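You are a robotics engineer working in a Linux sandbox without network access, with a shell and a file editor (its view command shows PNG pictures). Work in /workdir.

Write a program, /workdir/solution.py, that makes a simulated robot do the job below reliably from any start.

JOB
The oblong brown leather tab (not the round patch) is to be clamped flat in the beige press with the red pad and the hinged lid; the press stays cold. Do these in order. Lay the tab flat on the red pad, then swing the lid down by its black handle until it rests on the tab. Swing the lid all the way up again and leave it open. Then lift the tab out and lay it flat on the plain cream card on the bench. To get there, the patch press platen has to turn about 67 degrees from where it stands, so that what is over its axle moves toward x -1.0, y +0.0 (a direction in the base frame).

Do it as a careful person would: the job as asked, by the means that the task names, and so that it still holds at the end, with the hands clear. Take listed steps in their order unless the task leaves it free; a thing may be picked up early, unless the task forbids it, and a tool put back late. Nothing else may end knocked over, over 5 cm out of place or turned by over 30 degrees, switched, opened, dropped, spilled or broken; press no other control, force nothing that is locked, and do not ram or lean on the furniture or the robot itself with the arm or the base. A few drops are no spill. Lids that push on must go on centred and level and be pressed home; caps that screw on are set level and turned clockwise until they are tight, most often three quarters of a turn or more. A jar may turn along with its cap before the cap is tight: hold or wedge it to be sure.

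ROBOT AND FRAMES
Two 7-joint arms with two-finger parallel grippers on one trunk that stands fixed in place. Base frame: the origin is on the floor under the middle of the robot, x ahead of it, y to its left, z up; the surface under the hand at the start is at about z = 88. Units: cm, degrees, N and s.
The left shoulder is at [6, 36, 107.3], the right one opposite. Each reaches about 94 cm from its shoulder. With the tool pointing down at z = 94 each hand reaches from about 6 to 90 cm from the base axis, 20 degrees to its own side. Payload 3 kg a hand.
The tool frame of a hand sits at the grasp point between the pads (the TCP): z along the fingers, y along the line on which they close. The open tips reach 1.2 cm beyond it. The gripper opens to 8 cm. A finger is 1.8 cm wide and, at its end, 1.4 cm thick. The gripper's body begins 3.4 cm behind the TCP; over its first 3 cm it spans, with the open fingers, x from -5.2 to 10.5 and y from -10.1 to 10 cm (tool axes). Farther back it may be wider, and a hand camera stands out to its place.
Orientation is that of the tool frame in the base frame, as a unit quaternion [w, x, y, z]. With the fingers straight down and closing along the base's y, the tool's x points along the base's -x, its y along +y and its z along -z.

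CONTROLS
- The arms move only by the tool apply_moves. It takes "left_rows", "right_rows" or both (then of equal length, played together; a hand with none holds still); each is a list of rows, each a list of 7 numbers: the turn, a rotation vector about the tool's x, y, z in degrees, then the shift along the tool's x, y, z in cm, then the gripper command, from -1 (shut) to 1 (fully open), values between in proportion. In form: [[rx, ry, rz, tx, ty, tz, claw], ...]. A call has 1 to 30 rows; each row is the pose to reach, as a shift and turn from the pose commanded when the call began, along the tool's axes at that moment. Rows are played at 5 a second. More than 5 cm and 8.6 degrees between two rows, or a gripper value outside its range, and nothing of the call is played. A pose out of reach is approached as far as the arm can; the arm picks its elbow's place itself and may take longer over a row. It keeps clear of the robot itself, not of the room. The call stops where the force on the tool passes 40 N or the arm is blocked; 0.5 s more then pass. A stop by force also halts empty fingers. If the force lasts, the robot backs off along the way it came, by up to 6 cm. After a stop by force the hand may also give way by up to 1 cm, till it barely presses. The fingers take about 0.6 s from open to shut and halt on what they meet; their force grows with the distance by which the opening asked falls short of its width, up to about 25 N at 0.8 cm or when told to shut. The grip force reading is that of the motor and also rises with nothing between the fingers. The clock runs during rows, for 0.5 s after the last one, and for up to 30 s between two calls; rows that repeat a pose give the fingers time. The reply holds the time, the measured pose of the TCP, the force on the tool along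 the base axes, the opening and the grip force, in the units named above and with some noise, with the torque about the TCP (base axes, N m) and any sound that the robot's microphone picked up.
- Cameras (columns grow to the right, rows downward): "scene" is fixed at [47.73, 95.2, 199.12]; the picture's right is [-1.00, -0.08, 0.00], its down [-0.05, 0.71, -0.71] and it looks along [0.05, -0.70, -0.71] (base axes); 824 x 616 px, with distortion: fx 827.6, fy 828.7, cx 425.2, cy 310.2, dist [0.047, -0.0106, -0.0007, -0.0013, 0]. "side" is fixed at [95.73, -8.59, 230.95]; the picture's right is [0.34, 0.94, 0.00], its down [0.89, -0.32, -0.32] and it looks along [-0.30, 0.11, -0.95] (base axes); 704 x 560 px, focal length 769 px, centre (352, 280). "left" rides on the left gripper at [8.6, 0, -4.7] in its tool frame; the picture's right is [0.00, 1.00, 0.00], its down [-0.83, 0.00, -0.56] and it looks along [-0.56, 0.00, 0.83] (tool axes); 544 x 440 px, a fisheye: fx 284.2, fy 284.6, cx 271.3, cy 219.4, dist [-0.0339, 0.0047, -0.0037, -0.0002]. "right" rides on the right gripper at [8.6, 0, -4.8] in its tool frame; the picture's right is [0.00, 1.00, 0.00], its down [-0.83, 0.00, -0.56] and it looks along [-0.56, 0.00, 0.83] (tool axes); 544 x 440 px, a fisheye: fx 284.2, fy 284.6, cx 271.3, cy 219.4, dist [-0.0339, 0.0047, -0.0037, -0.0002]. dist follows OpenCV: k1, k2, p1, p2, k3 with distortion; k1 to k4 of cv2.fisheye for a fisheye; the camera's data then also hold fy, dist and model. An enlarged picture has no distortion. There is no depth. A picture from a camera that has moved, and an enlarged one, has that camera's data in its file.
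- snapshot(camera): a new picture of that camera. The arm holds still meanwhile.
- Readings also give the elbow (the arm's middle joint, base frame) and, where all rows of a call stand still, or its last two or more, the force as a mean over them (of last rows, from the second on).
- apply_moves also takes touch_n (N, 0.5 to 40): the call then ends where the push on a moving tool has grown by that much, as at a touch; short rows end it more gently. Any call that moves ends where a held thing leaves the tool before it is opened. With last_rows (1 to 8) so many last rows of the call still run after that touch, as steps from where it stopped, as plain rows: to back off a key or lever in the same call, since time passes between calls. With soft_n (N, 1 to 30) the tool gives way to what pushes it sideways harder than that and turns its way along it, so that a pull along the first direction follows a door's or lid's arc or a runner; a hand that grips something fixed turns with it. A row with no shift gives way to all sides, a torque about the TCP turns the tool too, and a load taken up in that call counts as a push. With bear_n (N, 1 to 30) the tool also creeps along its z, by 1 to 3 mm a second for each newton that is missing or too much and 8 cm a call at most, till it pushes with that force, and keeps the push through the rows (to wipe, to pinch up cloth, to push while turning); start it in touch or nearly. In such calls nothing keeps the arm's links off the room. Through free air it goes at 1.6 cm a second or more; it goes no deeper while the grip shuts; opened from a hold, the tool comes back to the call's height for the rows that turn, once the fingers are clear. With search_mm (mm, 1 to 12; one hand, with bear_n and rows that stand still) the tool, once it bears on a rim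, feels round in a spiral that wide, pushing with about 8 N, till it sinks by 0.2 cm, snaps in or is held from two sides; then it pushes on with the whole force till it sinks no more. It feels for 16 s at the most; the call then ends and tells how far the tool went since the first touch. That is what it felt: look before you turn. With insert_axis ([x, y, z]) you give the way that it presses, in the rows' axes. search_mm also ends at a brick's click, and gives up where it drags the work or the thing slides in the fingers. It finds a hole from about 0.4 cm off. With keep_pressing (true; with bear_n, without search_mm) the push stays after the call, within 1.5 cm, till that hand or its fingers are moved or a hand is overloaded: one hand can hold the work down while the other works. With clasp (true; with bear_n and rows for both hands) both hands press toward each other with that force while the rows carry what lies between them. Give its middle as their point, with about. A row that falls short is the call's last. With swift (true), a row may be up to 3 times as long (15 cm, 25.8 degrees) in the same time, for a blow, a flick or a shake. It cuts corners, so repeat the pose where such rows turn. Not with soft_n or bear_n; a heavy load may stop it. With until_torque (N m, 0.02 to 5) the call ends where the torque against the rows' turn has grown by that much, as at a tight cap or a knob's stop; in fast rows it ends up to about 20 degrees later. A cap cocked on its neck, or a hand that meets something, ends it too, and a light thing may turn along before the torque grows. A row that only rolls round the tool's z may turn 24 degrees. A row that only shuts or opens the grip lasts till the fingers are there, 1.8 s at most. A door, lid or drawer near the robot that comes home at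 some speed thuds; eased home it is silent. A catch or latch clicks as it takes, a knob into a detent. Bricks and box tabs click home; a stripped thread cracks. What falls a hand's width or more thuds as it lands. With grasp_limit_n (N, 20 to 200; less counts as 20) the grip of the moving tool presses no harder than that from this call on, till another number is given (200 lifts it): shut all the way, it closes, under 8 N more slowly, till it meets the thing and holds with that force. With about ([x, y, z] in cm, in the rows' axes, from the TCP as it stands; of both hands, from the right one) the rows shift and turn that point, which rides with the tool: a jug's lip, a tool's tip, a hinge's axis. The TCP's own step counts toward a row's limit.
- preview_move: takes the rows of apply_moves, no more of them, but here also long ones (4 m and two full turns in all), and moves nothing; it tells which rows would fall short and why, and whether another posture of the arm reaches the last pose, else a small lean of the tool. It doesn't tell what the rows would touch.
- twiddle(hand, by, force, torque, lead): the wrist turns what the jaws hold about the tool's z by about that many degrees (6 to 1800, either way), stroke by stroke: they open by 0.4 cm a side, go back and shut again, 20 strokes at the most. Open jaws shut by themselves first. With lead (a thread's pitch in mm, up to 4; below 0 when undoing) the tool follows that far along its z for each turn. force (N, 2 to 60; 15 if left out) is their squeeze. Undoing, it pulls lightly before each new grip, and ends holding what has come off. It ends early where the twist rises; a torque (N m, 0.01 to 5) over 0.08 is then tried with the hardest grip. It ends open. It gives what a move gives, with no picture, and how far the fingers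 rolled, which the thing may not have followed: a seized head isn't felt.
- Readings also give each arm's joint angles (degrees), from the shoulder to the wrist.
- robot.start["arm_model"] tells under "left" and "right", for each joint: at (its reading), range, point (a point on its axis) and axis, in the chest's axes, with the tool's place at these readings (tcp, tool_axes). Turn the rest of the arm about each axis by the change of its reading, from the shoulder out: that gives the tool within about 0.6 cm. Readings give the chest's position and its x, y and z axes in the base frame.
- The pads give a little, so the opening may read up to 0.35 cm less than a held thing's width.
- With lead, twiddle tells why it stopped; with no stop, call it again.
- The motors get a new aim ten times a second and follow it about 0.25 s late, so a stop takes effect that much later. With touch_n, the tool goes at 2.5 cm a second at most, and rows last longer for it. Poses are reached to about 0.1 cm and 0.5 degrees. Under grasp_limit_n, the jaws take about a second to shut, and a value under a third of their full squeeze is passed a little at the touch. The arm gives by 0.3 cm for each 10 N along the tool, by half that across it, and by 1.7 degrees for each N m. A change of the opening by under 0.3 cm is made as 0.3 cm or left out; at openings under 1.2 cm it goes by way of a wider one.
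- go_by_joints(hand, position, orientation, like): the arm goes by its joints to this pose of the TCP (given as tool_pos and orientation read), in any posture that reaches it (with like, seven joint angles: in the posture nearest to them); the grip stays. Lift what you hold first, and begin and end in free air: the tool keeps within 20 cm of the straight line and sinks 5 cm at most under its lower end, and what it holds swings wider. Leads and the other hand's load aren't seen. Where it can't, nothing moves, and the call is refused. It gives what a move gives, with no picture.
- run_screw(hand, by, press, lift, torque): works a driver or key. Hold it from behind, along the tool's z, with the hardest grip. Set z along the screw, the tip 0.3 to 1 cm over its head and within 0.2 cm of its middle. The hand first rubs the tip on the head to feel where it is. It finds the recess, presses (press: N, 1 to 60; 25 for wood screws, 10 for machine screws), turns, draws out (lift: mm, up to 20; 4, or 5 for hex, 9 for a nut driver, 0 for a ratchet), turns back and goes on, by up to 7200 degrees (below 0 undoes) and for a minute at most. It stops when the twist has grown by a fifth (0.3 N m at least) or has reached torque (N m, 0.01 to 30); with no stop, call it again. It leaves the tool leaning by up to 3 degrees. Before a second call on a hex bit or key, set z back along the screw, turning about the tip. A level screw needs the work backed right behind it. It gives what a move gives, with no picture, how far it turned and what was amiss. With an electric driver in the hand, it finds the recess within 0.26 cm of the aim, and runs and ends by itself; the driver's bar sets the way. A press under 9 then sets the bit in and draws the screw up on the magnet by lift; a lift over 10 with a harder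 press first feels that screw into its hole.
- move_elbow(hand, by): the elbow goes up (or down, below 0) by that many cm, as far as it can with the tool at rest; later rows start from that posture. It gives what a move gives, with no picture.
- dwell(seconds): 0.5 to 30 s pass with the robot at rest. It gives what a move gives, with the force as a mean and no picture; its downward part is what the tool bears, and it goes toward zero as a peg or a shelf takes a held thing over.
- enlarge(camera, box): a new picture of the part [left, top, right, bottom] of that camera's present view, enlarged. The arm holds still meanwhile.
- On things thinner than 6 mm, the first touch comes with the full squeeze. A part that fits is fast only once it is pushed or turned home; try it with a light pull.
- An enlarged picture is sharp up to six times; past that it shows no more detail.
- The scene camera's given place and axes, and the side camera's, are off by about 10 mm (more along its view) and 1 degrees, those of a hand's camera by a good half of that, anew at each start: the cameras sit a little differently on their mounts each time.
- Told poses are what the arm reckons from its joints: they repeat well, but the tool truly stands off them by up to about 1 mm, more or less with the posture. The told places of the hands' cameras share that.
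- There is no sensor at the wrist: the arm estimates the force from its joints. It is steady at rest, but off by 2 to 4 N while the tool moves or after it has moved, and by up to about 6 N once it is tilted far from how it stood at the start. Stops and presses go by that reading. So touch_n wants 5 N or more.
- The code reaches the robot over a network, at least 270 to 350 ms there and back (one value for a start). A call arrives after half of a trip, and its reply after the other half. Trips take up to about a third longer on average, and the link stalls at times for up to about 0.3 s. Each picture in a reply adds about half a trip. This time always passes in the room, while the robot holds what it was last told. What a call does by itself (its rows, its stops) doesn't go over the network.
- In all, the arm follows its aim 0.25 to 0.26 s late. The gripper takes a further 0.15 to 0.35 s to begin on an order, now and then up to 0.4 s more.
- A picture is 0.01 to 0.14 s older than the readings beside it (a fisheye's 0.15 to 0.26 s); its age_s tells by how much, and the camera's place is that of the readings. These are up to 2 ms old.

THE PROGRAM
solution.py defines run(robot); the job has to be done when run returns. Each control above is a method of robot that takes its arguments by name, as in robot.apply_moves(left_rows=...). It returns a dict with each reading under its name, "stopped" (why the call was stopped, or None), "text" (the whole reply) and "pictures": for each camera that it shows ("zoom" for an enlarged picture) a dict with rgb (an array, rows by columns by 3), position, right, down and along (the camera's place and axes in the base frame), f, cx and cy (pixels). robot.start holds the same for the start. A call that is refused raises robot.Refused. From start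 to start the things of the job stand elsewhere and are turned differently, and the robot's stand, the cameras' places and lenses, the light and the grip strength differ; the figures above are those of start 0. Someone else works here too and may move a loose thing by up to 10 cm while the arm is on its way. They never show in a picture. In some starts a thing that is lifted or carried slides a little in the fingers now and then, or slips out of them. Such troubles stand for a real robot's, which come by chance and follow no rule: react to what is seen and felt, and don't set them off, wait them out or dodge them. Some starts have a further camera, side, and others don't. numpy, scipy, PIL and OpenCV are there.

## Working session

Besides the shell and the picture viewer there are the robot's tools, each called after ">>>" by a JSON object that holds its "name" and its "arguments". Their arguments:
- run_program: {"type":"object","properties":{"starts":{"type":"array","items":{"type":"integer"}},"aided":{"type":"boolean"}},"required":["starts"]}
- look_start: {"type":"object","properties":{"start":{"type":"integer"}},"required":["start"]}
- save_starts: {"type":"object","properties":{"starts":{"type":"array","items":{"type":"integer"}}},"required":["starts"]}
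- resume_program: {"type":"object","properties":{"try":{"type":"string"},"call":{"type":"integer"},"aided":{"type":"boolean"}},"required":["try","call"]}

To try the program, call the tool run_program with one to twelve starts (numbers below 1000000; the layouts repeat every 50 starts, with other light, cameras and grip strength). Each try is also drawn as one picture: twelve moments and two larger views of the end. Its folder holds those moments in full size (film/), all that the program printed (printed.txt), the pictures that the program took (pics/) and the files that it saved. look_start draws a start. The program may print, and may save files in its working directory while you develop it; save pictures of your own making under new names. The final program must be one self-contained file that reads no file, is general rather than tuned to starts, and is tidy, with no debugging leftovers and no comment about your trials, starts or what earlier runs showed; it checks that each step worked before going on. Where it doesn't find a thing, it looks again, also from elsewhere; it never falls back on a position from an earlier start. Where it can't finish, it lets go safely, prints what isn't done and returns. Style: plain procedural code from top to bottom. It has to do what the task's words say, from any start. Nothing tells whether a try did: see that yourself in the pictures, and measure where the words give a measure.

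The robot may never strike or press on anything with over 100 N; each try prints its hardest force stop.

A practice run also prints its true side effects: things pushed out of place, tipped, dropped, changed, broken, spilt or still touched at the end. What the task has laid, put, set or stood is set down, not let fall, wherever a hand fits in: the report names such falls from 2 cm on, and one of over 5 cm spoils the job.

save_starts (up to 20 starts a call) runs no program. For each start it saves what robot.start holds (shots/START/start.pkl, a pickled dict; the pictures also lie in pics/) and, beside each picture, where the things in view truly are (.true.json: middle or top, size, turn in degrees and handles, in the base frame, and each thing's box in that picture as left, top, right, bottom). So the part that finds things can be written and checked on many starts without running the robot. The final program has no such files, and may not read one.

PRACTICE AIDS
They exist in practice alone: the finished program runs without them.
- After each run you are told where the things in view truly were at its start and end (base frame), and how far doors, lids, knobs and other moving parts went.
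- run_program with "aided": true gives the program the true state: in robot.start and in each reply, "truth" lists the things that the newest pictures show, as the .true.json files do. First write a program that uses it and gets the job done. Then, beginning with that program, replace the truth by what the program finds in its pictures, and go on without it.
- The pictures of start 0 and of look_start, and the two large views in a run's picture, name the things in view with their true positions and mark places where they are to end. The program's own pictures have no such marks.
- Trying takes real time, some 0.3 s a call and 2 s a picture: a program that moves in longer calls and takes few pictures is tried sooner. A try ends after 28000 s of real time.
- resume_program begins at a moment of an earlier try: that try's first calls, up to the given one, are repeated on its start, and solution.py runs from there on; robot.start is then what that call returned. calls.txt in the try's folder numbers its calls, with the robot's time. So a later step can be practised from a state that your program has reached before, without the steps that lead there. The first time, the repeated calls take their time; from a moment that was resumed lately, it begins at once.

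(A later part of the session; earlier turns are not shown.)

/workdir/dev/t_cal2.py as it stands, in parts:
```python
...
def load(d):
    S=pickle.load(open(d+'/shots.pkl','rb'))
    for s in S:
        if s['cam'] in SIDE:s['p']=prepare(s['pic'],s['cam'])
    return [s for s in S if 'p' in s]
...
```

```bash
cd /workdir && wc -l dev/main.py dev/harness.py && sed -n 1,430p dev/main.py
```

```text
  836 dev/main.py
   52 dev/harness.py
  888 total
"""Clamps the leather tab in the patch press, opens the press again and lays the tab on the card.

The left hand handles the tab and the right hand the lid. Things are found by fitting their outlines to
pictures of the hand cameras, whose mounts are first calibrated on the red pad.
A place is [x, y, z, yaw, pitch, roll] and a pose is (point, axes), in cm and degrees.
The press frame lies on the middle of the pad's top, with x toward the hinge.
"""
from itertools import product

import cv2
import numpy as np
from scipy.optimize import least_squares
from scipy.spatial.transform import Rotation

BENCH_Z = 88.0
TAB = np.array([9.0, 4.0, 0.5])
CARD = np.array([9.0, 6.0, 0.1])
PAD = np.array([16.9, 17.9, 0.7])
PAD_HEIGHT = 5.2
HINGE = (11.4, 0.0, 4.8)
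BAR = np.array([-18.5, -1.5, 3.0])  # where the handle is gripped, from the hinge of the shut lid
LID_DOWN, LID_UP = 2.6, 70.0
PRESS_BOXES = np.array([[(-14.4, -11.5, -5.2), (14.5, 11.5, -0.7)],  # base
                        [(-8.5, -9.0, -0.7), (8.5, 9.0, 0.0)],  # pad
                        [(-13.0, -7.4, -0.7), (-10.2, -4.6, 1.7)],  # heat dial
                        [(9.0, -7.0, -0.7), (14.0, 7.0, 6.5)]])  # hinge
LID_BOX = np.array([(-19.5, -9.0, -4.8), (-3.5, 9.0, -1.8)])
HANDLE_BOX = np.array([(-19.4, -5.9, -1.8), (-15.6, 5.9, 3.9)])
HAND_BOXES = [[(-1.8, -10, -4.2), (1.8, 10, -3.35), 0.6],  # face of the gripper
              [(-2.7, -10, -10.7), (2.7, 10, -7), 1.8],  # its body
              [(-5.2, -1.7, -8), (-3, 1.7, -4.4), 1.2],  # its plug
              [(7.4, -1.4, -6), (9.3, 1.4, -4.7), 1.4],  # face of the camera
              [(7.4, -1.4, -8.2), (10.8, 1.4, -6.2), 1.4],  # its body
              [(-4, -4, -27), (4, 4, -10.7), 2.7]]  # wrist
CAMERA = np.array([8.6, 0, -4.8])
GRIP_TILT = 27  # a tilted hand reaches the pad and keeps clear of the open lid
SHUT, AROUND_BAR, OFF_TAB, AROUND_TAB, OPEN = 0.0, 3.2, 5.5, 6.5, 8.0
SIDE = {'left': 1, 'right': -1}
DOWN = np.diag([-1.0, 1.0, -1.0])
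UP = np.array([0.0, 0.0, 1.0])
FIXED = 1e-3

now = {}  # the latest readings
known = {}  # the latest places of 'press', 'tab' and 'card', and the angle of the 'lid'
mount = {}  # shift and turn of each hand camera from where it is told to be
tones = {}  # colours of the 'beige' press, the 'red' pad and the 'wood' in the left camera


# Geometry

def spin(axes, degrees):
    return Rotation.from_euler(axes, degrees, degrees=True).as_matrix()


def facing(heading, tilt=0, lean=0):
    """Tool axes with the fingers down and tilted toward the heading; the camera is behind them."""
    return spin('ZYX', [heading, -tilt, lean]) @ DOWN


def placed(points, place):
    return place[:3] + np.asarray(points) @ spin('ZYX', place[3:]).T


def within(points, place):
    return (np.asarray(points) - place[:3]) @ spin('ZYX', place[3:])


def by_press(x, y, z, yaw=0, pitch=0):
    """The place in the base frame of what is given in the press frame."""
    return np.r_[placed([x, y, z], known['press']), known['press'][3] + yaw, pitch, 0]


def lid_place(angle):
    return by_press(*HINGE, pitch=angle)


def lattice(low, high, step):
    ticks = [np.linspace(a, b, int(np.ceil((b - a) / step)) + 1) for a, b in zip(low, high)]
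    return np.array(list(product(*ticks)))


def slab(size, radius):
    """Corners of a flat box with a rounded outline."""
    turns = np.radians(np.arange(4)[:, None] * 90 + np.linspace(0, 90, 4))
    arcs = np.dstack([np.cos(turns), np.sin(turns)])
    ring = (np.sign(arcs[:, 1:2]) * (size[:2] / 2 - radius) + radius * arcs).reshape(-1, 2)
    return np.array([[x, y, z] for z in (-size[2] / 2, size[2] / 2) for x, y in ring])


def gap(points, low, high):
    """Distance of the nearest point from a box; below zero inside it."""
    beyond = np.maximum(low - points, points - high)
    return (np.linalg.norm(np.maximum(beyond, 0), axis=-1) + np.minimum(beyond.max(-1), 0)).min()


def on_press(point):
    x, y, z = within(point, known['press'])
    return x > -16 and abs(y) < 12 and z > -1.5


# Pictures

def prepare(pic, hand):
    """Adds log colours, blanked outside the lens's circle and where the fingers are."""
    shades = np.log(cv2.GaussianBlur(pic['rgb'].astype(np.float32), (0, 0), 0.7) + 6)
    down, right = np.indices(shades.shape[:2]) - np.array([pic['cy'], pic['cx']])[:, None, None]
    shades[(np.hypot(right, down) > 1.02 * pic['f']) | (down > 0.35 * pic['f'])] = np.nan
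    return dict(pic, hand=hand, shades=shades, axes=np.array([pic['right'], pic['down'], pic['along']]).T)


def snap(robot, hand):
    robot.dwell(seconds=0.5)
    return prepare(robot.snapshot(camera=hand)['pictures'][hand], hand)


def rays_to(pic, points):
    error = mount[pic['hand']]
    return ((points - pic['position']) @ pic['axes'] - error[:3]) @ spin('xyz', error[3:])


def shades_along(pic, rays):
    x, y, z = np.moveaxis(rays, -1, 0)
    r = np.hypot(x, y) + 1e-9
    angle = np.arctan2(r, z)
    scale = angle * np.polyval([*pic['dist'][::-1], 1], angle ** 2) / r
    pixels = np.dstack([pic['f'] * x * scale + pic['cx'], pic['fy'] * y * scale + pic['cy']])
    return cv2.remap(pic['shades'], pixels.astype(np.float32), None, cv2.INTER_LINEAR, borderValue=(np.nan,) * 3)


def shades_at(pic, points):
    return shades_along(pic, rays_to(pic, points))


def chroma(shades):
    return shades[..., :2] - shades[..., 1:]


def like_pad(shades):
    return chroma(shades)[..., 0]


def like_card(shades):
    wood = tones['wood'] - tones['beige']
    return -1.2 * np.clip((chroma(shades) - tones['beige']) @ wood / (wood @ wood), 0.1, 0.7)


def like_tab(shades):
    """Leather is dark, and its hue lies between the wood's and the pad's; gloss only makes it paler."""
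    wood, red = tones['wood'] - tones['beige'], tones['red'] - tones['beige']
    glossy, matt = 0.3 * wood + 0.35 * red, 0.72 * wood + 0.39 * red
    off, line = chroma(shades) - tones['beige'] - glossy, matt - glossy
    apart = np.linalg.norm(off - np.clip(off @ line / (line @ line), 0, 1)[..., None] * line, axis=-1)
    return -3 * np.minimum(apart, 0.15) - 0.3 * shades[..., 0]


def search(pics, likeness, size, middle, span, yaws):
    """Score and place of the best level rectangle within the span round the middle."""
    cell = 0.25
    dx, dy = np.meshgrid(*[np.arange(-s - size[1], s + size[1] + 4, cell) - 2 for s in span], indexing='ij')
    points = middle + np.dstack([dx, dy, 0 * dx])
    slopes, views = np.zeros((2, *dx.shape), np.float32), np.zeros(dx.shape, np.float32)
    for pic in pics:
        slope = np.array(np.gradient(cv2.GaussianBlur(likeness(shades_at(pic, points)), (0, 0), 1.0), cell))
        views += np.isfinite(slope).all(0)
        slopes += np.nan_to_num(slope / np.sqrt((slope ** 2).sum(0) + 0.1))
    slopes /= np.maximum(views, 1)
    n = int(np.hypot(*size[:2]) / 2 / cell) + 3
    offsets = np.moveaxis(np.mgrid[-n:n + 1, -n:n + 1], 0, -1) * cell
    outside = (np.abs(dx) > span[0]) | (np.abs(dy) > span[1])
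    found = []
    for yaw in yaws:
        beyond = (np.abs(offsets @ spin('z', yaw)[:2, :2]) - size[:2] / 2).max(-1)
        rim = np.array(np.gradient(np.clip(-beyond, -cell, cell)), np.float32)
        score = sum(cv2.filter2D(s, -1, k) for s, k in zip(slopes, rim)) / np.hypot(*rim).sum() - outside
        found.append((score.max(), np.r_[points.reshape(-1, 3)[score.argmax()], yaw, 0, 0]))
    return max(found, key=lambda item: item[0])


def edges(pic, corners, likeness, leeway):
    """Looks for a convex body's outline near where its corners put it.

    Gives points of that outline, as weights over the corners, and the planes of sight they were seen in.
    """
    rays = rays_to(pic, corners)
    ahead = rays.mean(0)
    basis = Rotation.align_vectors([ahead], [UP])[0].as_matrix()
    depth = rays @ basis[:, 2]
    flat = rays @ basis[:, :2] / depth[:, None]
    first = cv2.convexHull(flat.astype(np.float32), returnPoints=False).ravel()
    second = np.roll(first, -1)
    lengths = np.linalg.norm(flat[second] - flat[first], axis=1)
    along = np.interp(np.arange(100) / 100 * lengths.sum(), np.cumsum([0, *lengths]), np.arange(len(first) + 1))
    side, share = along.astype(int), along[:, None] % 1
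    weights = np.eye(len(corners))[first[side]] * (1 - share) + np.eye(len(corners))[second[side]] * share
    tangents = (flat[second] - flat[first])[side] / lengths[side, None]
    step = 0.5 / pic['f']
    n = int(leeway / np.linalg.norm(ahead) / step) + 6
    across = (weights @ flat)[:, None] + step * np.arange(-n, n + 1)[:, None] * (tangents[:, None, ::-1] * [1, -1])
    sight = np.dstack([across, np.ones(across.shape[:2])]) @ basis.T
    profile = likeness(shades_along(pic, sight))
    fall = np.nan_to_num(profile[:, :-4] - profile[:, 4:])
    peak = (fall * np.exp(-0.7 * np.linspace(-1, 1, fall.shape[1]) ** 2))[:, 2:-2].argmax(1) + 2
    rows, around = np.arange(len(side))[:, None], peak[:, None] + np.arange(-2, 3)
    strength = np.maximum(fall[rows, around], 1e-6)
    seen = (sight[rows, around + 2] * strength[..., None] ** 2).sum(1)
    planes = np.cross(tangents @ basis[:, :2].T, seen)
    clear = (strength[:, 2] > 0.06) & np.isfinite(profile).all(1)
    weights /= depth
    return (weights / weights.sum(1)[:, None])[clear], (planes / np.linalg.norm(planes, axis=1)[:, None])[clear]


def fit(pics, body, likeness, place, slack, leeways=(1.2, 0.8, 0.5, 0.3), hands=()):
    """Moves a body, and the camera mounts of the given hands, till its outline meets the pictures' edges.

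    Gives the share of the outline that was met in each picture, and the body's place.
    """
    guess = np.concatenate([place, *[np.zeros(6) for _ in hands]])
    slack = np.concatenate([slack, *[[0.3, 0.3, 0.5, 0.4, 0.4, 0.4] for _ in hands]])

    def corners(moved):
        values = guess + moved * slack
        mount.update(zip(hands, values[6:].reshape(-1, 6)))
        return placed(body, values[:6])

    def misses(moved):
        points = corners(moved)
        rays = [rays_to(pic, weights @ points) for pic, (weights, _) in zip(pics, outlines)]
        return [pic['f'] * (ray * planes).sum(1) / np.linalg.norm(ray, axis=1)
                for pic, ray, (_, planes) in zip(pics, rays, outlines)]

    def errors(moved):
        return np.r_[softness * np.arcsinh(np.concatenate(misses(moved)) / softness), moved]

    moved = np.zeros(len(guess))
    for leeway in leeways:
        outlines = [edges(pic, corners(moved), likeness, leeway) for pic in pics]
        softness = 2 * leeway
        moved = moved + least_squares(lambda change: errors(moved + change), 0 * moved, max_nfev=20).x
    place = (guess + moved * slack)[:6]
    allowed = [1 + 0.12 * pic['f'] / np.linalg.norm(place[:3] - pic['position']) for pic in pics]
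    return np.array([(np.abs(miss) < limit).sum() / 100 for miss, limit in zip(misses(moved), allowed)]), place


# Motion

def shoulder(hand):
    return np.array([6, 36 * SIDE[hand], 107.3])


def azimuth(hand, point):
    x, y, _ = point - shoulder(hand)
    return np.degrees(np.arctan2(y, x))


def pose(hand):
    return np.array(now[hand + '_tool_pos']), Rotation.from_quat(np.roll(now[hand + '_orientation'], -1)).as_matrix()


def angles(hand, point, axes):
    """Heading, tilt and lean of the tool, with the heading in the range that the wrist can turn through."""
    heading, tilt, lean = Rotation.from_matrix(axes @ DOWN).as_euler('ZYX', degrees=True)
    middle = azimuth(hand, point) - 60 * SIDE[hand]
    return np.array([middle + (heading - middle + 180) % 360 - 180, -tilt, lean])


def line(hand, start, end, step=4.0):
    first, last = angles(hand, *start), angles(hand, *end)
    count = max(np.linalg.norm(end[0] - start[0]) / step, np.abs(last - first).sum() / 7.5, 1)
    return [(start[0] + share * (end[0] - start[0]), facing(*(first + share * (last - first))))
            for share in np.linspace(0, 1, int(np.ceil(count)) + 1)[1:]]


def rows_for(hand, path, width):
    point, axes = pose(hand)
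    return [[*Rotation.from_matrix(axes.T @ a).as_rotvec(degrees=True).tolist(), *((p - point) @ axes).tolist(),
             width / 4 - 1] for p, a in path]


def play(robot, hand, path, width, **options):
    """Follows the poses; False if the move was stopped."""
    for first in range(0, len(path), 23):
        now.update(robot.apply_moves(**{hand + '_rows': rows_for(hand, path[first:first + 23], width)}, **options))
        if now['stopped']:
            return False
    return True


def glide(robot, hand, end, width, step=4.0, **options):
    return play(robot, hand, line(hand, pose(hand), end, step), width, **options)


def shift(robot, hand, by, width, step=1.5, **options):
    point, axes = pose(hand)
    return glide(robot, hand, (point + by, axes), width, step, **options)


def grip(robot, hand, width):
    play(robot, hand, [pose(hand)] * 2, width)
    return now[hand + '_grip_width']


def holds_tab():
    return abs(now['left_grip_width'] - TAB[1]) < 0.45


def holds_bar():
    return abs(now['right_grip_width'] - 1.8) < 0.5


def hand_points(width):
    """Points all over a hand in its tool frame, but for the fingertips."""
    finger = np.vstack([lattice((-0.9, 0, -1), (0.9, 1.4, -0.3), 1), lattice((-1, 1, -3.3), (1, 2.3, -1.7), 1)])
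    finger += [0, width / 2, 0]
    return np.vstack([finger, finger * [1, -1, 1], *[lattice(*box) for box in HAND_BOXES]])


def clearance(poses, parts, lid_boxes=(LID_BOX, HANDLE_BOX), lid_angle=None):
    """How far these parts of a hand stay from the bench and the press."""
    points = np.vstack([point + parts @ axes.T for point, axes in poses])
    near_press = within(points, known['press'])
    near_lid = within(points, lid_place(known['lid'] if lid_angle is None else lid_angle))
    return min(near_press[:, 2].min() + PAD_HEIGHT, *[gap(near_press, *box) for box in PRESS_BOXES],
               *[gap(near_lid, *box) for box in lid_boxes])


def strain(hand, point, axes):
    """A cost for an arm that is stretched or folded, or a wrist that is turned far; endless out of reach."""
    wrist = point - 20.7 * axes[:, 2] - shoulder(hand)
    along = wrist @ axes[:, 2]
    stretch = np.hypot(along, np.sqrt(wrist @ wrist - along ** 2) - 8.8)
    turn = SIDE[hand] * (angles(hand, point, axes)[0] - azimuth(hand, point))
    if not 20 < stretch < 71.6:
        return np.inf
    return 0.3 * max(stretch - 69, 34 - stretch, 0) + max(turn - 30, -150 - turn, 0) / 15 + abs(turn + 40) / 200


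def route(hand, start, end, parts):
    """A path that goes up and back from the press as little as it must, or None."""
    margin = min(2.5, clearance([start], parts), clearance([end], parts)) - 0.25
    for rise, back in sorted(product((0, 2, 5, 10, 18), (0, 6, 14)), key=sum):
        detour = np.array([-back, 0, rise])
        stops = [start, (start[0] + detour, start[1]), (end[0] + detour, end[1]), end] if rise + back else [start, end]
        legs = list(zip(stops, stops[1:]))
        if clearance([p for leg in legs for p in line(hand, *leg, step=2)], parts) > margin:
            return [p for leg in legs for p in line(hand, *leg)]
    return None


def in_reach(robot, hand, path, width):
    some = [path[k] for k in np.unique(np.linspace(0, len(path) - 1, 30).round().astype(int))]
    return 'every row is in reach' in robot.preview_move(**{hand + '_rows': rows_for(hand, some, width)})['text']


def choose(robot, hand, options, parts):
    """The best option that is free and in reach, and the path to its last stop; (None, None) if none is.

    An option has a 'cost', the 'stops' to go by and the 'work' pose that follows them.
    """
    rated = []
    for option in options:
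        cost = option['cost'] + max(strain(hand, *stop) for stop in [*option['stops'], option['work']])
        if np.isfinite(cost):
            room = min(clearance(option['stops'][-1:], parts), clearance([option['work']], parts))
            if room > 0.5:
                rated.append((cost + 4 * max(1.1 - room, 0), option))
    for _, option in sorted(rated, key=lambda item: item[0])[:25]:
        stops = [pose(hand), *option['stops']]
        legs = [route(hand, start, end, np.vstack([parts, *option.get('load', [])]))
                for start, end in zip(stops, stops[1:])]
        if all(legs) and in_reach(robot, hand, sum(legs, []) + [option['work']], OPEN):
            return option, sum(legs, [])
    return None, None


def go_to(robot, hand, poses, width=OPEN):
    """Takes the empty hand to the easiest of these (cost, pose) pairs; False if it didn't get there."""
    option, path = choose(robot, hand, [dict(cost=c, stops=[p], work=p) for c, p in poses], hand_points(width))
    return option is not None and play(robot, hand, path, width)


def rest_pose(hand):
    return np.array([45, 42 * SIDE[hand], BENCH_Z + 44]), facing(0)


def withdraw(robot, hand):
    if not go_to(robot, hand, [(0, rest_pose(hand))]):
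        shift(robot, hand, -8 * pose(hand)[1][:, 2], now[hand + '_grip_width'])
        glide(robot, hand, rest_pose(hand), OPEN)


# Finding things

def spot_press(robot):
    """Finds the pad roughly, in the start pictures or else from other spots over the bench."""
    pics = [prepare(robot.start['pictures'][hand], hand) for hand in SIDE]
    for hand, x, y in (('left', 50, 15), ('right', 50, -15), ('left', 40, 40), ('right', 40, -40), (None, 0, 0)):
        score, place = max((search([pic], like_pad, PAD, np.array([75, 0, BENCH_Z + PAD_HEIGHT]), (25, 45),
                                   range(-20, 21, 4)) for pic in pics), key=lambda item: item[0])
        if score > 0.45:
            return place
        if hand:
            glide(robot, hand, (np.array([x, y, BENCH_Z + 44]), facing(0)), OPEN)
            pics = [snap(robot, hand)]
    raise RuntimeError('the press was not found')


def measure_press(robot):
    """Fits the pad and both cameras' mounts to views from several sides, and notes the colours."""
    mount.update(left=np.zeros(6), right=np.zeros(6))
    known.update(press=spot_press(robot), lid=LID_UP)
    views = [((-19, 2, 24), 45, 5, 22), ((-16, 4, 22), -10, 12, 0), ((-21, 6, 13), -15, 33, 0),
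             ((-16, 14, 22), -70, 8, 15)]
    for back in (0, 3, 6):
        pics = [prepare(robot.start['pictures'][hand], hand) for hand in SIDE]
        for hand, other in (('right', 'left'), ('left', 'right')):
            withdraw(robot, other)
            for (x, y, z), heading, tilt, pitch in views:
                view = by_press(x - back, y * SIDE[hand], z, pitch=-pitch)
                if go_to(robot, hand, [(0, (view[:3], spin('ZYX', view[3:]) @ facing(heading * SIDE[hand], tilt)))]):
                    pics.append(snap(robot, hand))
        met, pad = fit(pics, slab(PAD, 0.3) - PAD[2] / 2 * UP, like_pad, known['press'], [3, 3, 0.3, 5, FIXED, FIXED],
                       (2.5, 1.5, 0.8, 0.5, 0.3), tuple(SIDE))
        good = {hand: [pic for pic, share in zip(pics, met) if pic['hand'] == hand and share > 0.7] for hand in SIDE}
        if all(len(good[hand]) >= 4 for hand in SIDE):
            break
    else:
        raise RuntimeError('the press could not be measured')
    known['press'] = pad
    for name, low, high in (('beige', (-13.5, -9, -0.7), (-9.5, 9, -0.7)), ('red', (-7, -8, 0), (7, 8, 0)),
                            ('wood', (-30, -20, -PAD_HEIGHT), (-17, 20, -PAD_HEIGHT))):
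```

```bash
cd /workdir && sed -n 430,900p dev/main.py; cat dev/harness.py
```

```text
                            ('wood', (-30, -20, -PAD_HEIGHT), (-17, 20, -PAD_HEIGHT))):
        patch = placed(lattice(low, high, 0.7), pad)[None]
        tones[name] = np.nanmedian([chroma(shades_at(pic, patch)) for pic in good['left']], (0, 1, 2))


def bench_z():
    return known['press'][2] - PAD_HEIGHT


def looks(name):
    """Size, corners and colour measure of the tab or the card."""
    return (TAB, slab(TAB, 1.0), like_tab) if name == 'tab' else (CARD, slab(CARD, 0.05), like_card)


def spot(pics, name, middle, span):
    """The rough place of the tab or the card, or None. The tab may also lie on the press or lean on it."""
    size, _, likeness = looks(name)
    heights = (0.4, 2.7, 5.2) if name == 'tab' else (0.05,)
    score, place = max((search(pics, likeness, size, np.r_[middle[:2], bench_z() + z], span, range(0, 180, 6))
                        for z in heights), key=lambda item: item[0])
    return place if score > 0.33 else None


def refine(pics, name, place):
    """The exact place of a thing whose height and slope are known, or None if it isn't seen there."""
    _, body, likeness = looks(name)
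    met, place = fit(pics, body, likeness, place, [2, 2, FIXED, 10, FIXED, FIXED])
    return place if met.min() > 0.5 else None


def measure(pics, name, place):
    """The exact place of the tab or the card from two views, or None."""
    if name == 'tab':
        met, place = fit(pics, *looks(name)[1:], place, [2, 2, 2, 10, 25, 10], (1.5, 1.2, 0.8, 0.5, 0.3))
        x, y, z = within(place[:3], known['press'])
        if z < 1 - PAD_HEIGHT:
            place = np.r_[place[:2], bench_z() + TAB[2] / 2, place[3], 0, 0]
        elif max(abs(x), abs(y)) < 7.5 and abs(z) < 1:
            place = np.r_[place[:2], known['press'][2] + TAB[2] / 2, place[3], 0, 0]
        else:
            return place if met.min() > 0.6 else None
    return refine(pics, name, place)


def views_of(target, distance):
    """(cost, pose) pairs from which the left camera sees a point; steep views are free of glare."""
    poses = []
    for turn, slant, farther in product(range(-135, 31, 15), (18, 28, 38, 48), (0, 6)):
        heading = azimuth('left', target) + turn
        camera = target + (distance + farther) * spin('ZY', [heading, -slant])[:, 2]
        axes = facing(heading, slant - 20)
        poses.append((slant / 20 + farther / 8, (camera - axes @ CAMERA, axes)))
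    return poses


def look_closely(robot, name, near, distance):
    """Measures the tab or the card from two sides; None if it isn't near that point."""
    pics = []
    for _ in range(2):
        poses = [(cost + np.linalg.norm(point - pose('left')[0]) / 60, (point, axes))
                 for cost, (point, axes) in views_of(near, distance)
                 if all(np.linalg.norm(point + axes @ CAMERA - pic['position']) > 9 for pic in pics)]
        if not go_to(robot, 'left', [p for p in poses if clearance([p[1]], hand_points(OPEN)) > 3]):
            return None
        pics.append(snap(robot, 'left'))
    place = spot(pics, name, near, (13, 13))
    return None if place is None else measure(pics, name, place)


def leads(robot, name):
    """Points where the thing may be: where it was last, then what pictures of the whole bench suggest."""
    middle, span = by_press(-18, 20, 0), (27, 55)
    if name in known:
        yield known[name][:3]
    elif (place := spot([prepare(robot.start['pictures']['left'], 'left')], name, middle, span)) is not None:
        yield place[:3]
    for x, y in product((-22, -30), (5, 30, -15, 55)):
        if go_to(robot, 'left', views_of(by_press(x, y, -PAD_HEIGHT)[:3], 45)):
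            if (place := spot([snap(robot, 'left')], name, middle, span)) is not None:
                yield place[:3]


def locate(robot, name):
    for count, near in enumerate(leads(robot, name)):
        place = look_closely(robot, name, near, 22 + 5 * (count % 2))
        if place is not None:
            known[name] = place
            return place
    raise RuntimeError(f'the {name} was not found')


# The tab

def tool_on(tab, tilt, along=0.0):
    """The tool's pose with the fingers across the tab and their tips level with its underside."""
    height = 1.17 * np.cos(np.radians(tilt)) + 0.8 * abs(np.sin(np.radians(tilt)))
    return placed([along, 0, height - TAB[2] / 2], tab), spin('ZYX', tab[3:]) @ facing(0, tilt)


def both_ways(place):
    return place, place * [1, 1, 1, 1, -1, -1] + [0, 0, 0, 180, 0, 0]


def raised(tool, by):
    return tool[0] + by * UP, tool[1]


def touch_down(robot, tool, width, tolerance):
    """Lowers the left hand softly onto the pose; False if it keeps meeting something higher up."""
    point, axes = tool
    if not glide(robot, 'left', raised(tool, 0.9), width, step=1.5):
        return False
    for _ in range(3):
        robot.dwell(seconds=0.5)
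        glide(robot, 'left', raised(tool, -0.3), width, step=0.1, touch_n=5)
        if pose('left')[0][2] < point[2] + tolerance:
            return True
        shift(robot, 'left', 0.3 * UP, width)
    return False


def free_spots(near):
    """(cost, point) pairs for the tab on the open bench, clear of the press and the card."""
    points = [by_press(x, y, TAB[2] / 2 - PAD_HEIGHT)[:3] for x, y in product((-26, -30, -34), range(-6, 40, 3))]
    spots = [(np.linalg.norm(point - near) / 5 + max(11 - np.linalg.norm(point - known['card'][:3]), 0), point)
             for point in points]
    return sorted(spots, key=lambda item: item[0])


def slide_clear(robot, tab):
    """Draws a tab that the hand can't get round to where it can, with both fingertips on top of it."""
    top = np.r_[tab[:2], tab[2] + TAB[2], 0, 0, 0]
    goal = by_press(-3, 0, 0)[:3] if on_press(tab[:3]) else free_spots(tab[:3])[0][1]
    options = []
    for turn, tilt in product(range(0, 360, 30), (GRIP_TILT, 15, 0)):
        work = tool_on(top + [0, 0, 0, tab[3] + turn, 0, 0], tilt)
        options.append(dict(cost=abs(turn % 180 - 90) / 30, stops=[raised(work, 4)], work=work,
                            width=3.0 if turn % 180 == 90 else SHUT))
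    option, path = choose(robot, 'left', options, hand_points(3.0))
    if option is None:
        raise RuntimeError('the tab lies out of reach')
    if play(robot, 'left', path, option['width']) and touch_down(robot, option['work'], option['width'], 0.4):
        shift(robot, 'left', (goal - tab[:3]) * [1, 1, 0], option['width'], step=0.7)
        known['tab'] = np.r_[pose('left')[0][:2], tab[2:]]
    shift(robot, 'left', 4 * UP, option['width'])


def pick_up(robot, tab, sure):
    """Takes the tab across its width. Gives the hand's tilt and its shift along the tab, or None."""
    options = []
    for way, tilt, along in product(both_ways(tab), (GRIP_TILT, 20, 10, 0, -10), (0, 1.2, -1.2, 2.4, -2.4)):
        work = tool_on(way, tilt, along)
        hover = work[0] + [-6 * on_press(tab[:3]), 0, 10], work[1]
        camera = within(work[0] + 10 * work[1][:, 0], known['press'])
        among_tools = camera[0] > -18 and camera[2] < -1
        options.append(dict(cost=0.15 * (GRIP_TILT - tilt) + 0.6 * abs(along) + 2 * among_tools,
                            stops=[hover], work=work, way=way, hold=(tilt, along)))
    option, path = choose(robot, 'left', options, hand_points(AROUND_TAB))
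    if option is None:
        slide_clear(robot, tab)
        return None
    if not play(robot, 'left', path, AROUND_TAB):
        return None
    seen = refine([snap(robot, 'left')], 'tab', option['way'])
    if seen is None or np.linalg.norm(seen[:3] - tab[:3]) > 0.8:
        if not sure:
            return None
        seen = option['way']
    work = tool_on(seen, *option['hold'])
    if glide(robot, 'left', raised(work, 2.5), AROUND_TAB, step=2) and touch_down(robot, work, AROUND_TAB, 0.35):
        tips = work[0] + lattice((0, -4.6, 1), (0, 4.6, 1), 0.5) @ work[1].T
        if gap(within(tips, known['card']), -CARD / 2, CARD / 2) < 1.5:  # the jaws must pass over the card
            glide(robot, 'left', raised(work, 0.25), AROUND_TAB)
        grip(robot, 'left', SHUT)
        if holds_tab():
            shift(robot, 'left', 1.5 * UP, SHUT)
            return option['hold']
        grip(robot, 'left', AROUND_TAB)
    shift(robot, 'left', 3 * UP, AROUND_TAB)
    return None


def carry_options(places, hold, hover):
    """Ways to bring the tab over these (cost, place) pairs.

    It goes on or off the press lengthwise over the middle of the front edge, away from the heat dial.
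    """
    options = []
    for cost, place in places:
        work = tool_on(place, *hold)
        stops = [raised(work, hover)]
        if on_press(known['tab'][:3]) != on_press(place[:3]):
            stops.insert(0, tool_on(by_press(-22, 3, 1.8, yaw=-8), *hold))
        load = within(placed(lattice(-TAB / 2, TAB / 2, 1), place), np.r_[work[0], 0, 0, 0]) @ work[1]
        options.append(dict(cost=cost, stops=stops, work=work, place=place, load=[load]))
    return options


def pad_places():
    return [(1.2 * (-1.5 - x) + abs(yaw + 20) / 100, by_press(x, 0, TAB[2] / 2, yaw))
            for x, yaw in product((-1.5, -2.4, -3.3), range(-50, 1, 5))]


def card_places():
    return [(0, way) for way in both_ways(known['card'] + np.r_[(CARD[2] + TAB[2]) / 2 * UP, 0, 0, 0])]


def bench_places():
    return [(cost, np.r_[point, azimuth('left', point) + turn, 0, 0])
            for (cost, point), turn in product(free_spots(known['tab'][:3])[:4], (20, 0, -30, -60))]


def carry(robot, places, hold, hover):
    """Brings the held tab over the best of the places and gives that option, or None if there is no way."""
    option, path = choose(robot, 'left', carry_options(places, hold, hover), hand_points(TAB[1]))
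    if option is not None:
        play(robot, 'left', path, SHUT)
        point, axes = pose('left')
        known['tab'] = np.r_[point - 1.2 * UP, 0, 0, 0]
    return option


def put_down(robot, target, hold):
    """Sets the held tab on the 'pad' or the 'card'; False if it slipped or had to be set on the bench."""
    option = None
    if holds_tab():
        option = carry(robot, pad_places(), hold, 1.5) if target == 'pad' else carry(robot, card_places(), hold, 7)
    for _ in range(2):
        if target != 'card' or option is None or not holds_tab():
            break
        pics = [snap(robot, 'left')]
        card = spot(pics, 'card', known['card'], (13, 13))
        card = None if card is None else refine(pics, 'card', card)
        if card is None:
            break
        moved = np.linalg.norm(card[:3] - known['card'][:3]) > 1.5
        known['card'] = card
        option = carry(robot, card_places(), hold, 7 if moved else 2)
        if not moved:
            break
    on_target = option is not None
    if option is None and holds_tab():
        option = carry(robot, bench_places(), hold, 2)
        if option is None:
            raise RuntimeError('there is no way to set the tab down')
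    laid = option is not None and holds_tab() and touch_down(robot, option['work'], SHUT, 0.7) and holds_tab()
    if laid:
        known['tab'] = option['place']
        shift(robot, 'left', 0.15 * UP, SHUT)
    elif holds_tab():
        shift(robot, 'left', -8 * UP, SHUT, step=0.2, touch_n=7)
    width = OFF_TAB if holds_tab() else SHUT
    grip(robot, 'left', width)
    shift(robot, 'left', 3 * UP, width)
    return laid and on_target


def lies_on(target, tab):
    if target == 'pad':
        corners = np.abs(within(placed(slab(TAB, 1.0), tab), known['press']))
        x, y, _ = within(tab[:3], known['press'])
        return (corners.max(0) < [PAD[0] / 2, PAD[1] / 2, 0.7]).all() and x < 0.5 and abs(y) < 2.5
    corners = np.abs(within(placed(slab(TAB, 1.0), tab), known['card']))
    return (corners.max(0) < [CARD[0] / 2 + 0.7, CARD[1] / 2, 0.8]).all()


def lay_tab(robot, target):
    """Moves the tab onto the 'pad' or the 'card', taking it up again till it is seen to lie well there."""
    laid, last = False, None
    for _ in range(25):
        if target == 'card' or 'card' not in known:
            locate(robot, 'card')
        tab = locate(robot, 'tab')
        if laid and lies_on(target, tab):
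            return
        hold = pick_up(robot, tab, sure=last is not None and np.linalg.norm(tab[:3] - last) < 0.5)
        laid, last = hold is not None and put_down(robot, target, hold), tab[:3]
    raise RuntimeError(f'the tab could not be laid on the {target}')


# The lid

def tool_on_bar(angle, pitch, lean, depth):
    """The tool's pose on the handle. It turns less than the lid does, and the round bar turns in the jaws."""
    down = np.clip((LID_UP - angle) / LID_UP, 0, 1)
    axes = spin('ZYX', [known['press'][3], -pitch + down * (pitch - 25), lean]) @ facing(90)
    return placed(BAR, lid_place(angle)) - (depth - down * (depth - 0.2)) * axes[:, 2], axes


def plan_bar_grip():
    """Pitch, lean and depth with which the right hand reaches the handle of the open lid with the most room."""
    parts = hand_points(AROUND_BAR)
    rated = []
    for style in product(range(20, 46, 2), range(0, 31, 5), (0.4, 0.7)):
        tool = tool_on_bar(LID_UP + 0.5, *style)
        if np.isfinite(cost := strain('right', *tool)):
            room = clearance([tool], parts, [LID_BOX], LID_UP)
            rated.append((0.3 * cost + 3 * max(1.5 - room, 0) + style[1] / 40 + style[2], style))
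    if not rated:
        raise RuntimeError('the handle is out of reach')
    return min(rated)[1]


def see_lid(pic):
    """The lid's angle at which the handle's bar stands out darkest from both of its sides, or None."""
    found = []
    for angle in np.arange(-2, LID_UP + 3, 0.2):
        middle = placed([[BAR[0], y, BAR[2]] for y in np.linspace(-3, 3, 13)], lid_place(angle))
        across = np.cross(middle[-1] - middle[0], middle[6] - pic['position'])
        strips = middle + np.array([-1.15, -0.65, 0.65, 1.15])[:, None, None] * across / np.linalg.norm(across)
        reds = shades_at(pic, strips)[..., 0]
        if np.isfinite(reds).sum(1).min() > 5:
            beside, inside, inside_too, beside_too = np.nanmedian(reds, 1)
            steps = beside - inside, beside_too - inside_too
            found.append((min(steps) + 0.2 * max(steps) - abs(inside - inside_too), angle))
    score, angle = max(found, default=(0, 0))
    return angle if score > 0.15 else None


def look_at_lid(robot, style):
    """Brings the right hand before the handle and measures the lid's angle."""
    for distance in (7, 10, 14, 7):
        point, axes = tool_on_bar(known['lid'], *style)
        if go_to(robot, 'right', [(0, (point - distance * axes[:, 2], axes))], AROUND_BAR):
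            angle = see_lid(snap(robot, 'right'))
            if angle is not None:
                expected, known['lid'] = known['lid'], float(np.clip(angle, LID_DOWN, LID_UP))
                if abs(angle - expected) < 5:
                    return angle
    raise RuntimeError('the handle was not found')


def angle_in_hand(style):
    """The lid's angle that goes with the right hand's position."""
    return min(np.arange(-4, LID_UP + 5, 0.2),
               key=lambda angle: np.linalg.norm(tool_on_bar(angle, *style)[0] - pose('right')[0]))


def pull_lid(robot, style, goal):
    """Swings the lid by its handle and lets go; True if it was felt to meet its stop."""
    way = 1 if goal == LID_UP else -1
    felt = False
    if glide(robot, 'right', tool_on_bar(known['lid'], *style), AROUND_BAR, step=0.7, touch_n=12):
        grip(robot, 'right', SHUT)
        swing = np.arange(known['lid'], goal - 4 * way, 2.5 * way)[1:]
        if holds_bar() and play(robot, 'right', [tool_on_bar(angle, *style) for angle in swing], SHUT):
            for _ in range(3):
                rest = np.arange(angle_in_hand(style), goal + 4 * way, 0.4 * way)[1:]
                stopped = not play(robot, 'right', [tool_on_bar(angle, *style) for angle in rest], SHUT, touch_n=9)
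                felt = stopped and holds_bar() and way * (goal - angle_in_hand(style)) < 0.6
                if felt or not stopped or not holds_bar():
                    break
        known['lid'] = float(np.clip(angle_in_hand(style), LID_DOWN, LID_UP))
        robot.dwell(seconds=1)
        grip(robot, 'right', AROUND_BAR)
    shift(robot, 'right', -7 * pose('right')[1][:, 2], AROUND_BAR, step=1)
    return felt


def swing_lid(robot, goal):
    """Swings the lid down onto the tab or all the way up, till it is felt and seen to be there."""
    style = plan_bar_grip()
    look_at_lid(robot, style)
    for _ in range(4):
        felt = pull_lid(robot, style, goal)
        angle = look_at_lid(robot, style)
        if angle > LID_UP - 1.5 if goal == LID_UP else felt and angle < LID_DOWN + 3:
            return
    raise RuntimeError('the lid did not go all the way')


# The job

def let_go(robot):
    """Sets down what is still held and takes the hands away."""
    if holds_tab():
        shift(robot, 'left', -10 * UP, SHUT, step=0.2, touch_n=7)
        grip(robot, 'left', OFF_TAB)
        shift(robot, 'left', 3 * UP, OFF_TAB)
    if holds_bar():
        grip(robot, 'right', AROUND_BAR)
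        shift(robot, 'right', -7 * pose('right')[1][:, 2], AROUND_BAR)
    if 'press' in known:
        withdraw(robot, 'right')
        withdraw(robot, 'left')


def run(robot):
    known.clear()
    now.update(robot.start)
    to_do = ['lay the tab on the pad', 'swing the lid down', 'swing the lid up', 'lay the tab on the card']
    try:
        measure_press(robot)
        lay_tab(robot, 'pad')
        to_do.pop(0)
        withdraw(robot, 'left')
        swing_lid(robot, LID_DOWN)
        to_do.pop(0)
        swing_lid(robot, LID_UP)
        to_do.pop(0)
        withdraw(robot, 'right')
        lay_tab(robot, 'card')
        withdraw(robot, 'left')
        print('The tab was clamped and lies on the card; the press is open.')
    except (RuntimeError, robot.Refused) as trouble:
        print(f'Stopped because {trouble}. Not done: {", ".join(to_do)}.')
        let_go(robot)


# ---- development harness ----
import pickle as _pk, time as _tm, traceback as _tb
np.set_printoptions(precision=2, suppress=True, linewidth=220)
_L = []; _S = []; _T = {}; _N = [0]
def _log(*a): _L.append(' '.join(str(x) for x in a))
def _truth():
    t = _T.get('leather tab'); l = _T.get('patch press platen'); c = _T.get('laundry card')
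    return (f"tab {t['centre']} y{t['yaw']} t{t['tilt']} " if t else '') + (f"lid {l['now']} " if l else '') + (f"card {c['centre'][:2]} y{c['yaw']}" if c else '')
class _P:
    def __init__(s, r): s.r = r; s.start = r.start; s.Refused = r.Refused
    def __getattr__(s, n):
        def f(**k):
            o = getattr(s.r, n)(**k); _N[0] += 1
            tr = o.get('truth')
            if tr is not None:
                _T.update({t['name']: t for t in (tr['things'] if isinstance(tr, dict) else tr)})
            if n == 'apply_moves':
                h = 'left' if 'left_rows' in k else 'right'; rows = k[h + '_rows']
                p0, R0 = pose(h); err = np.linalg.norm(p0 + R0 @ rows[-1][3:6] - o[h + '_tool_pos'])
                _log(f"   #{_N[0]} t{o['t']} {h[0]} n{len(rows)}", 'T' if 'touch_n' in k else '', o[h + '_tool_pos'], f'e{err:.2f}', 'F', o[h + '_force'], 'w', o[h + '_grip_width'], 'q', [round(x) for x in o[h + '_joint angles']], (o['stopped'] or '')[-70:][:40], '|', _truth())
            if n == 'dwell' and k['seconds'] > .6: _log('   dwell', o['right_tool_pos'], o['right_force'], _truth())
            if n == 'preview_move' and 'every row is in reach' not in o['text']: _log('   preview:', o['text'][:260].replace('\n', ' '))
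            if n == 'snapshot':
                _S.append(dict(tag=_D[-1] if _D else '', cam=k['camera'], pic=o['pictures'][k['camera']], truth=list(_T.values()), known=dict(known), mount=dict(mount), tones=dict(tones))); _log(f'   #{_N[0]} snap', len(_S) - 1)
            return o
        return f
_D = []
def _wrap(n, show=lambda r: r, args=lambda a: ''):
    g = globals()[n]
    def f(*a, **k):
        _D.append(n); t0 = _tm.process_time()
        try: r = g(*a, **k)
        finally: _D.pop()
        _log(n, args(a), '->', show(r), f'({_tm.process_time() - t0:.1f}s)'); return r
    globals()[n] = f
for _n in ('pick_up', 'plan_bar_grip', 'see_lid', 'slide_clear', 'measure_press', 'look_at_lid'): _wrap(_n)
_wrap('touch_down', lambda r: r, lambda a: f"dz {pose('left')[0][2] - a[1][0][2]:.2f}")
for _n in ('locate', 'put_down', 'look_closely', 'lay_tab', 'swing_lid'): _wrap(_n, args=lambda a: a[1])
_wrap('pull_lid', args=lambda a: a[2]); _wrap('fit'); _wrap('search')
_wrap('choose', lambda r: r[0] and (np.round(r[0]['work'][0], 1), np.round(angles('left', *r[0]['work'])), r[0].get('hold', ''), len(r[1])))
_run = run
def run(robot):
    try:
        tr = robot.start.get('truth')
        if tr: _T.update({t['name']: t for t in (tr['things'] if isinstance(tr, dict) else tr)})
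        _run(_P(robot))
    except Exception: print(_tb.format_exc()[-900:])
    finally:
        open('log.txt', 'w').write('\n'.join(_L) + '\n'); _pk.dump(_S, open('shots.pkl', 'wb'))
        print('t', now['t'], 'picks', sum(l.startswith('pick_up') for l in _L), 'pulls', sum(l.startswith('pull_lid') for l in _L), 'slides', sum(l.startswith('slide_clear') for l in _L))
```

```bash
cd /workdir && cat dev/show.py dev/t_cal2.py dev/mont.py; python3 - <<'E'
import pickle,glob
for d in sorted(glob.glob('runs/01[23]_*')):
    S=pickle.load(open(d+'/shots.pkl','rb'))
    print(d,[(i,round([t for t in s['truth'] if t['name']=='patch press platen'][0]['now'],1),round(s['known']['lid'],1)) for i,s in enumerate(S) if s['tag']=='look_at_lid'])
E
```

```text
import sys,pickle,cv2
sys.path.insert(0,'dev')
from mont import mont
d=sys.argv[1];S=pickle.load(open(d+'/shots.pkl','rb'))
tags=sys.argv[4:] 
L=[(i,s) for i,s in enumerate(S) if not tags or s['tag'] in tags]
mont([s['pic']['rgb'][...,::-1].copy() for i,s in L],'pics/m.png',int(sys.argv[2]),int(sys.argv[3]),[f"{i} {s['tag']} {s['cam']}" for i,s in L])
import sys,pickle,glob
sys.path.insert(0,'dev')
import main as M, numpy as np
from main import *
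np.set_printoptions(precision=2,suppress=True,linewidth=200)
def T(tr,n):
    if isinstance(tr,dict):tr=tr['things']
    return next((t for t in tr if n in t['name']),None)
def load(d):
    S=pickle.load(open(d+'/shots.pkl','rb'))
    for s in S:
        if s['cam'] in SIDE:s['p']=prepare(s['pic'],s['cam'])
    return [s for s in S if 'p' in s]
D=sorted(glob.glob('runs/011*'))+['runs/007_start0']
if __name__=='__main__':
  SS=[load(d) for d in D]
  for use in(('view',),('view','start'),('view','start','park')):
    E=[]
    for S in SS:
        pad=np.array(T(S[0]['truth'],'pad')['top']);mount.update(left=np.zeros(6),right=np.zeros(6))
        met,pl=fit([s['p'] for s in S if s['tag'] in use],slab(PAD,.3)-PAD[2]/2*UP,like_pad,np.r_[pad+[1,-1,0],0,0,0],[3,3,.5,5,FIXED,FIXED],(2.5,1.5,.8,.5,.3),tuple(SIDE))
        E.append([*(pl[:3]-pad),pl[3],met.min()])
    print(use,np.mean(E,0),np.std(E,0),np.abs(E).max(0))
import sys,cv2,numpy as np
def mont(files,out,cols=3,w=None,labels=None):
    ims=[cv2.imread(f) if isinstance(f,str) else f for f in files]
    w=w or ims[0].shape[1]
    ims=[cv2.resize(i,(w,int(i.shape[0]*w/i.shape[1])),interpolation=cv2.INTER_AREA if i.shape[1]>w else cv2.INTER_CUBIC) for i in ims]
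    h=max(i.shape[0] for i in ims)
    rows=(len(ims)+cols-1)//cols
    M=np.zeros((rows*h,cols*w,3),np.uint8)
    for k,i in enumerate(ims):
        i=i.copy()
        t=labels[k] if labels else (files[k][-32:] if isinstance(files[k],str) else str(k))
        cv2.putText(i,t,(4,14),0,0.45,(0,255,255),1)
        M[k//cols*h:k//cols*h+i.shape[0],k%cols*w:k%cols*w+w]=i
    cv2.imwrite(out,M)
if __name__=='__main__':
    mont(sys.argv[4:],sys.argv[1],int(sys.argv[2]),int(sys.argv[3]))
runs/012_start0 [(17, 69.6, 70.0), (18, 2.8, 2.8), (19, 2.8, 4.2), (20, 68.9, 70.0)]
runs/013_start12 [(18, 69.6, 70.0), (19, 2.9, 2.6), (20, 2.9, 3.6), (21, 70.0, 69.8)]
runs/013_start16 [(31, 69.6, 70.0), (32, 2.8, 2.6), (33, 2.8, 4.0), (34, 70.0, 69.6)]
runs/013_start17 [(21, 69.6, 70.0), (22, 69.6, 55.6), (23, 69.6, 70.0)]
runs/013_start29 [(15, 69.6, 70.0), (16, 2.5, 2.8), (17, 2.5, 4.0), (18, 69.8, 70.0)]
runs/013_start3 [(15, 69.6, 70.0), (16, 2.9, 2.6), (17, 2.9, 3.6), (18, 68.8, 69.6)]
runs/013_start46 [(18, 69.6, 70.0), (19, 2.9, 2.6), (20, 2.9, 3.2), (21, 70.0, 69.8)]
```

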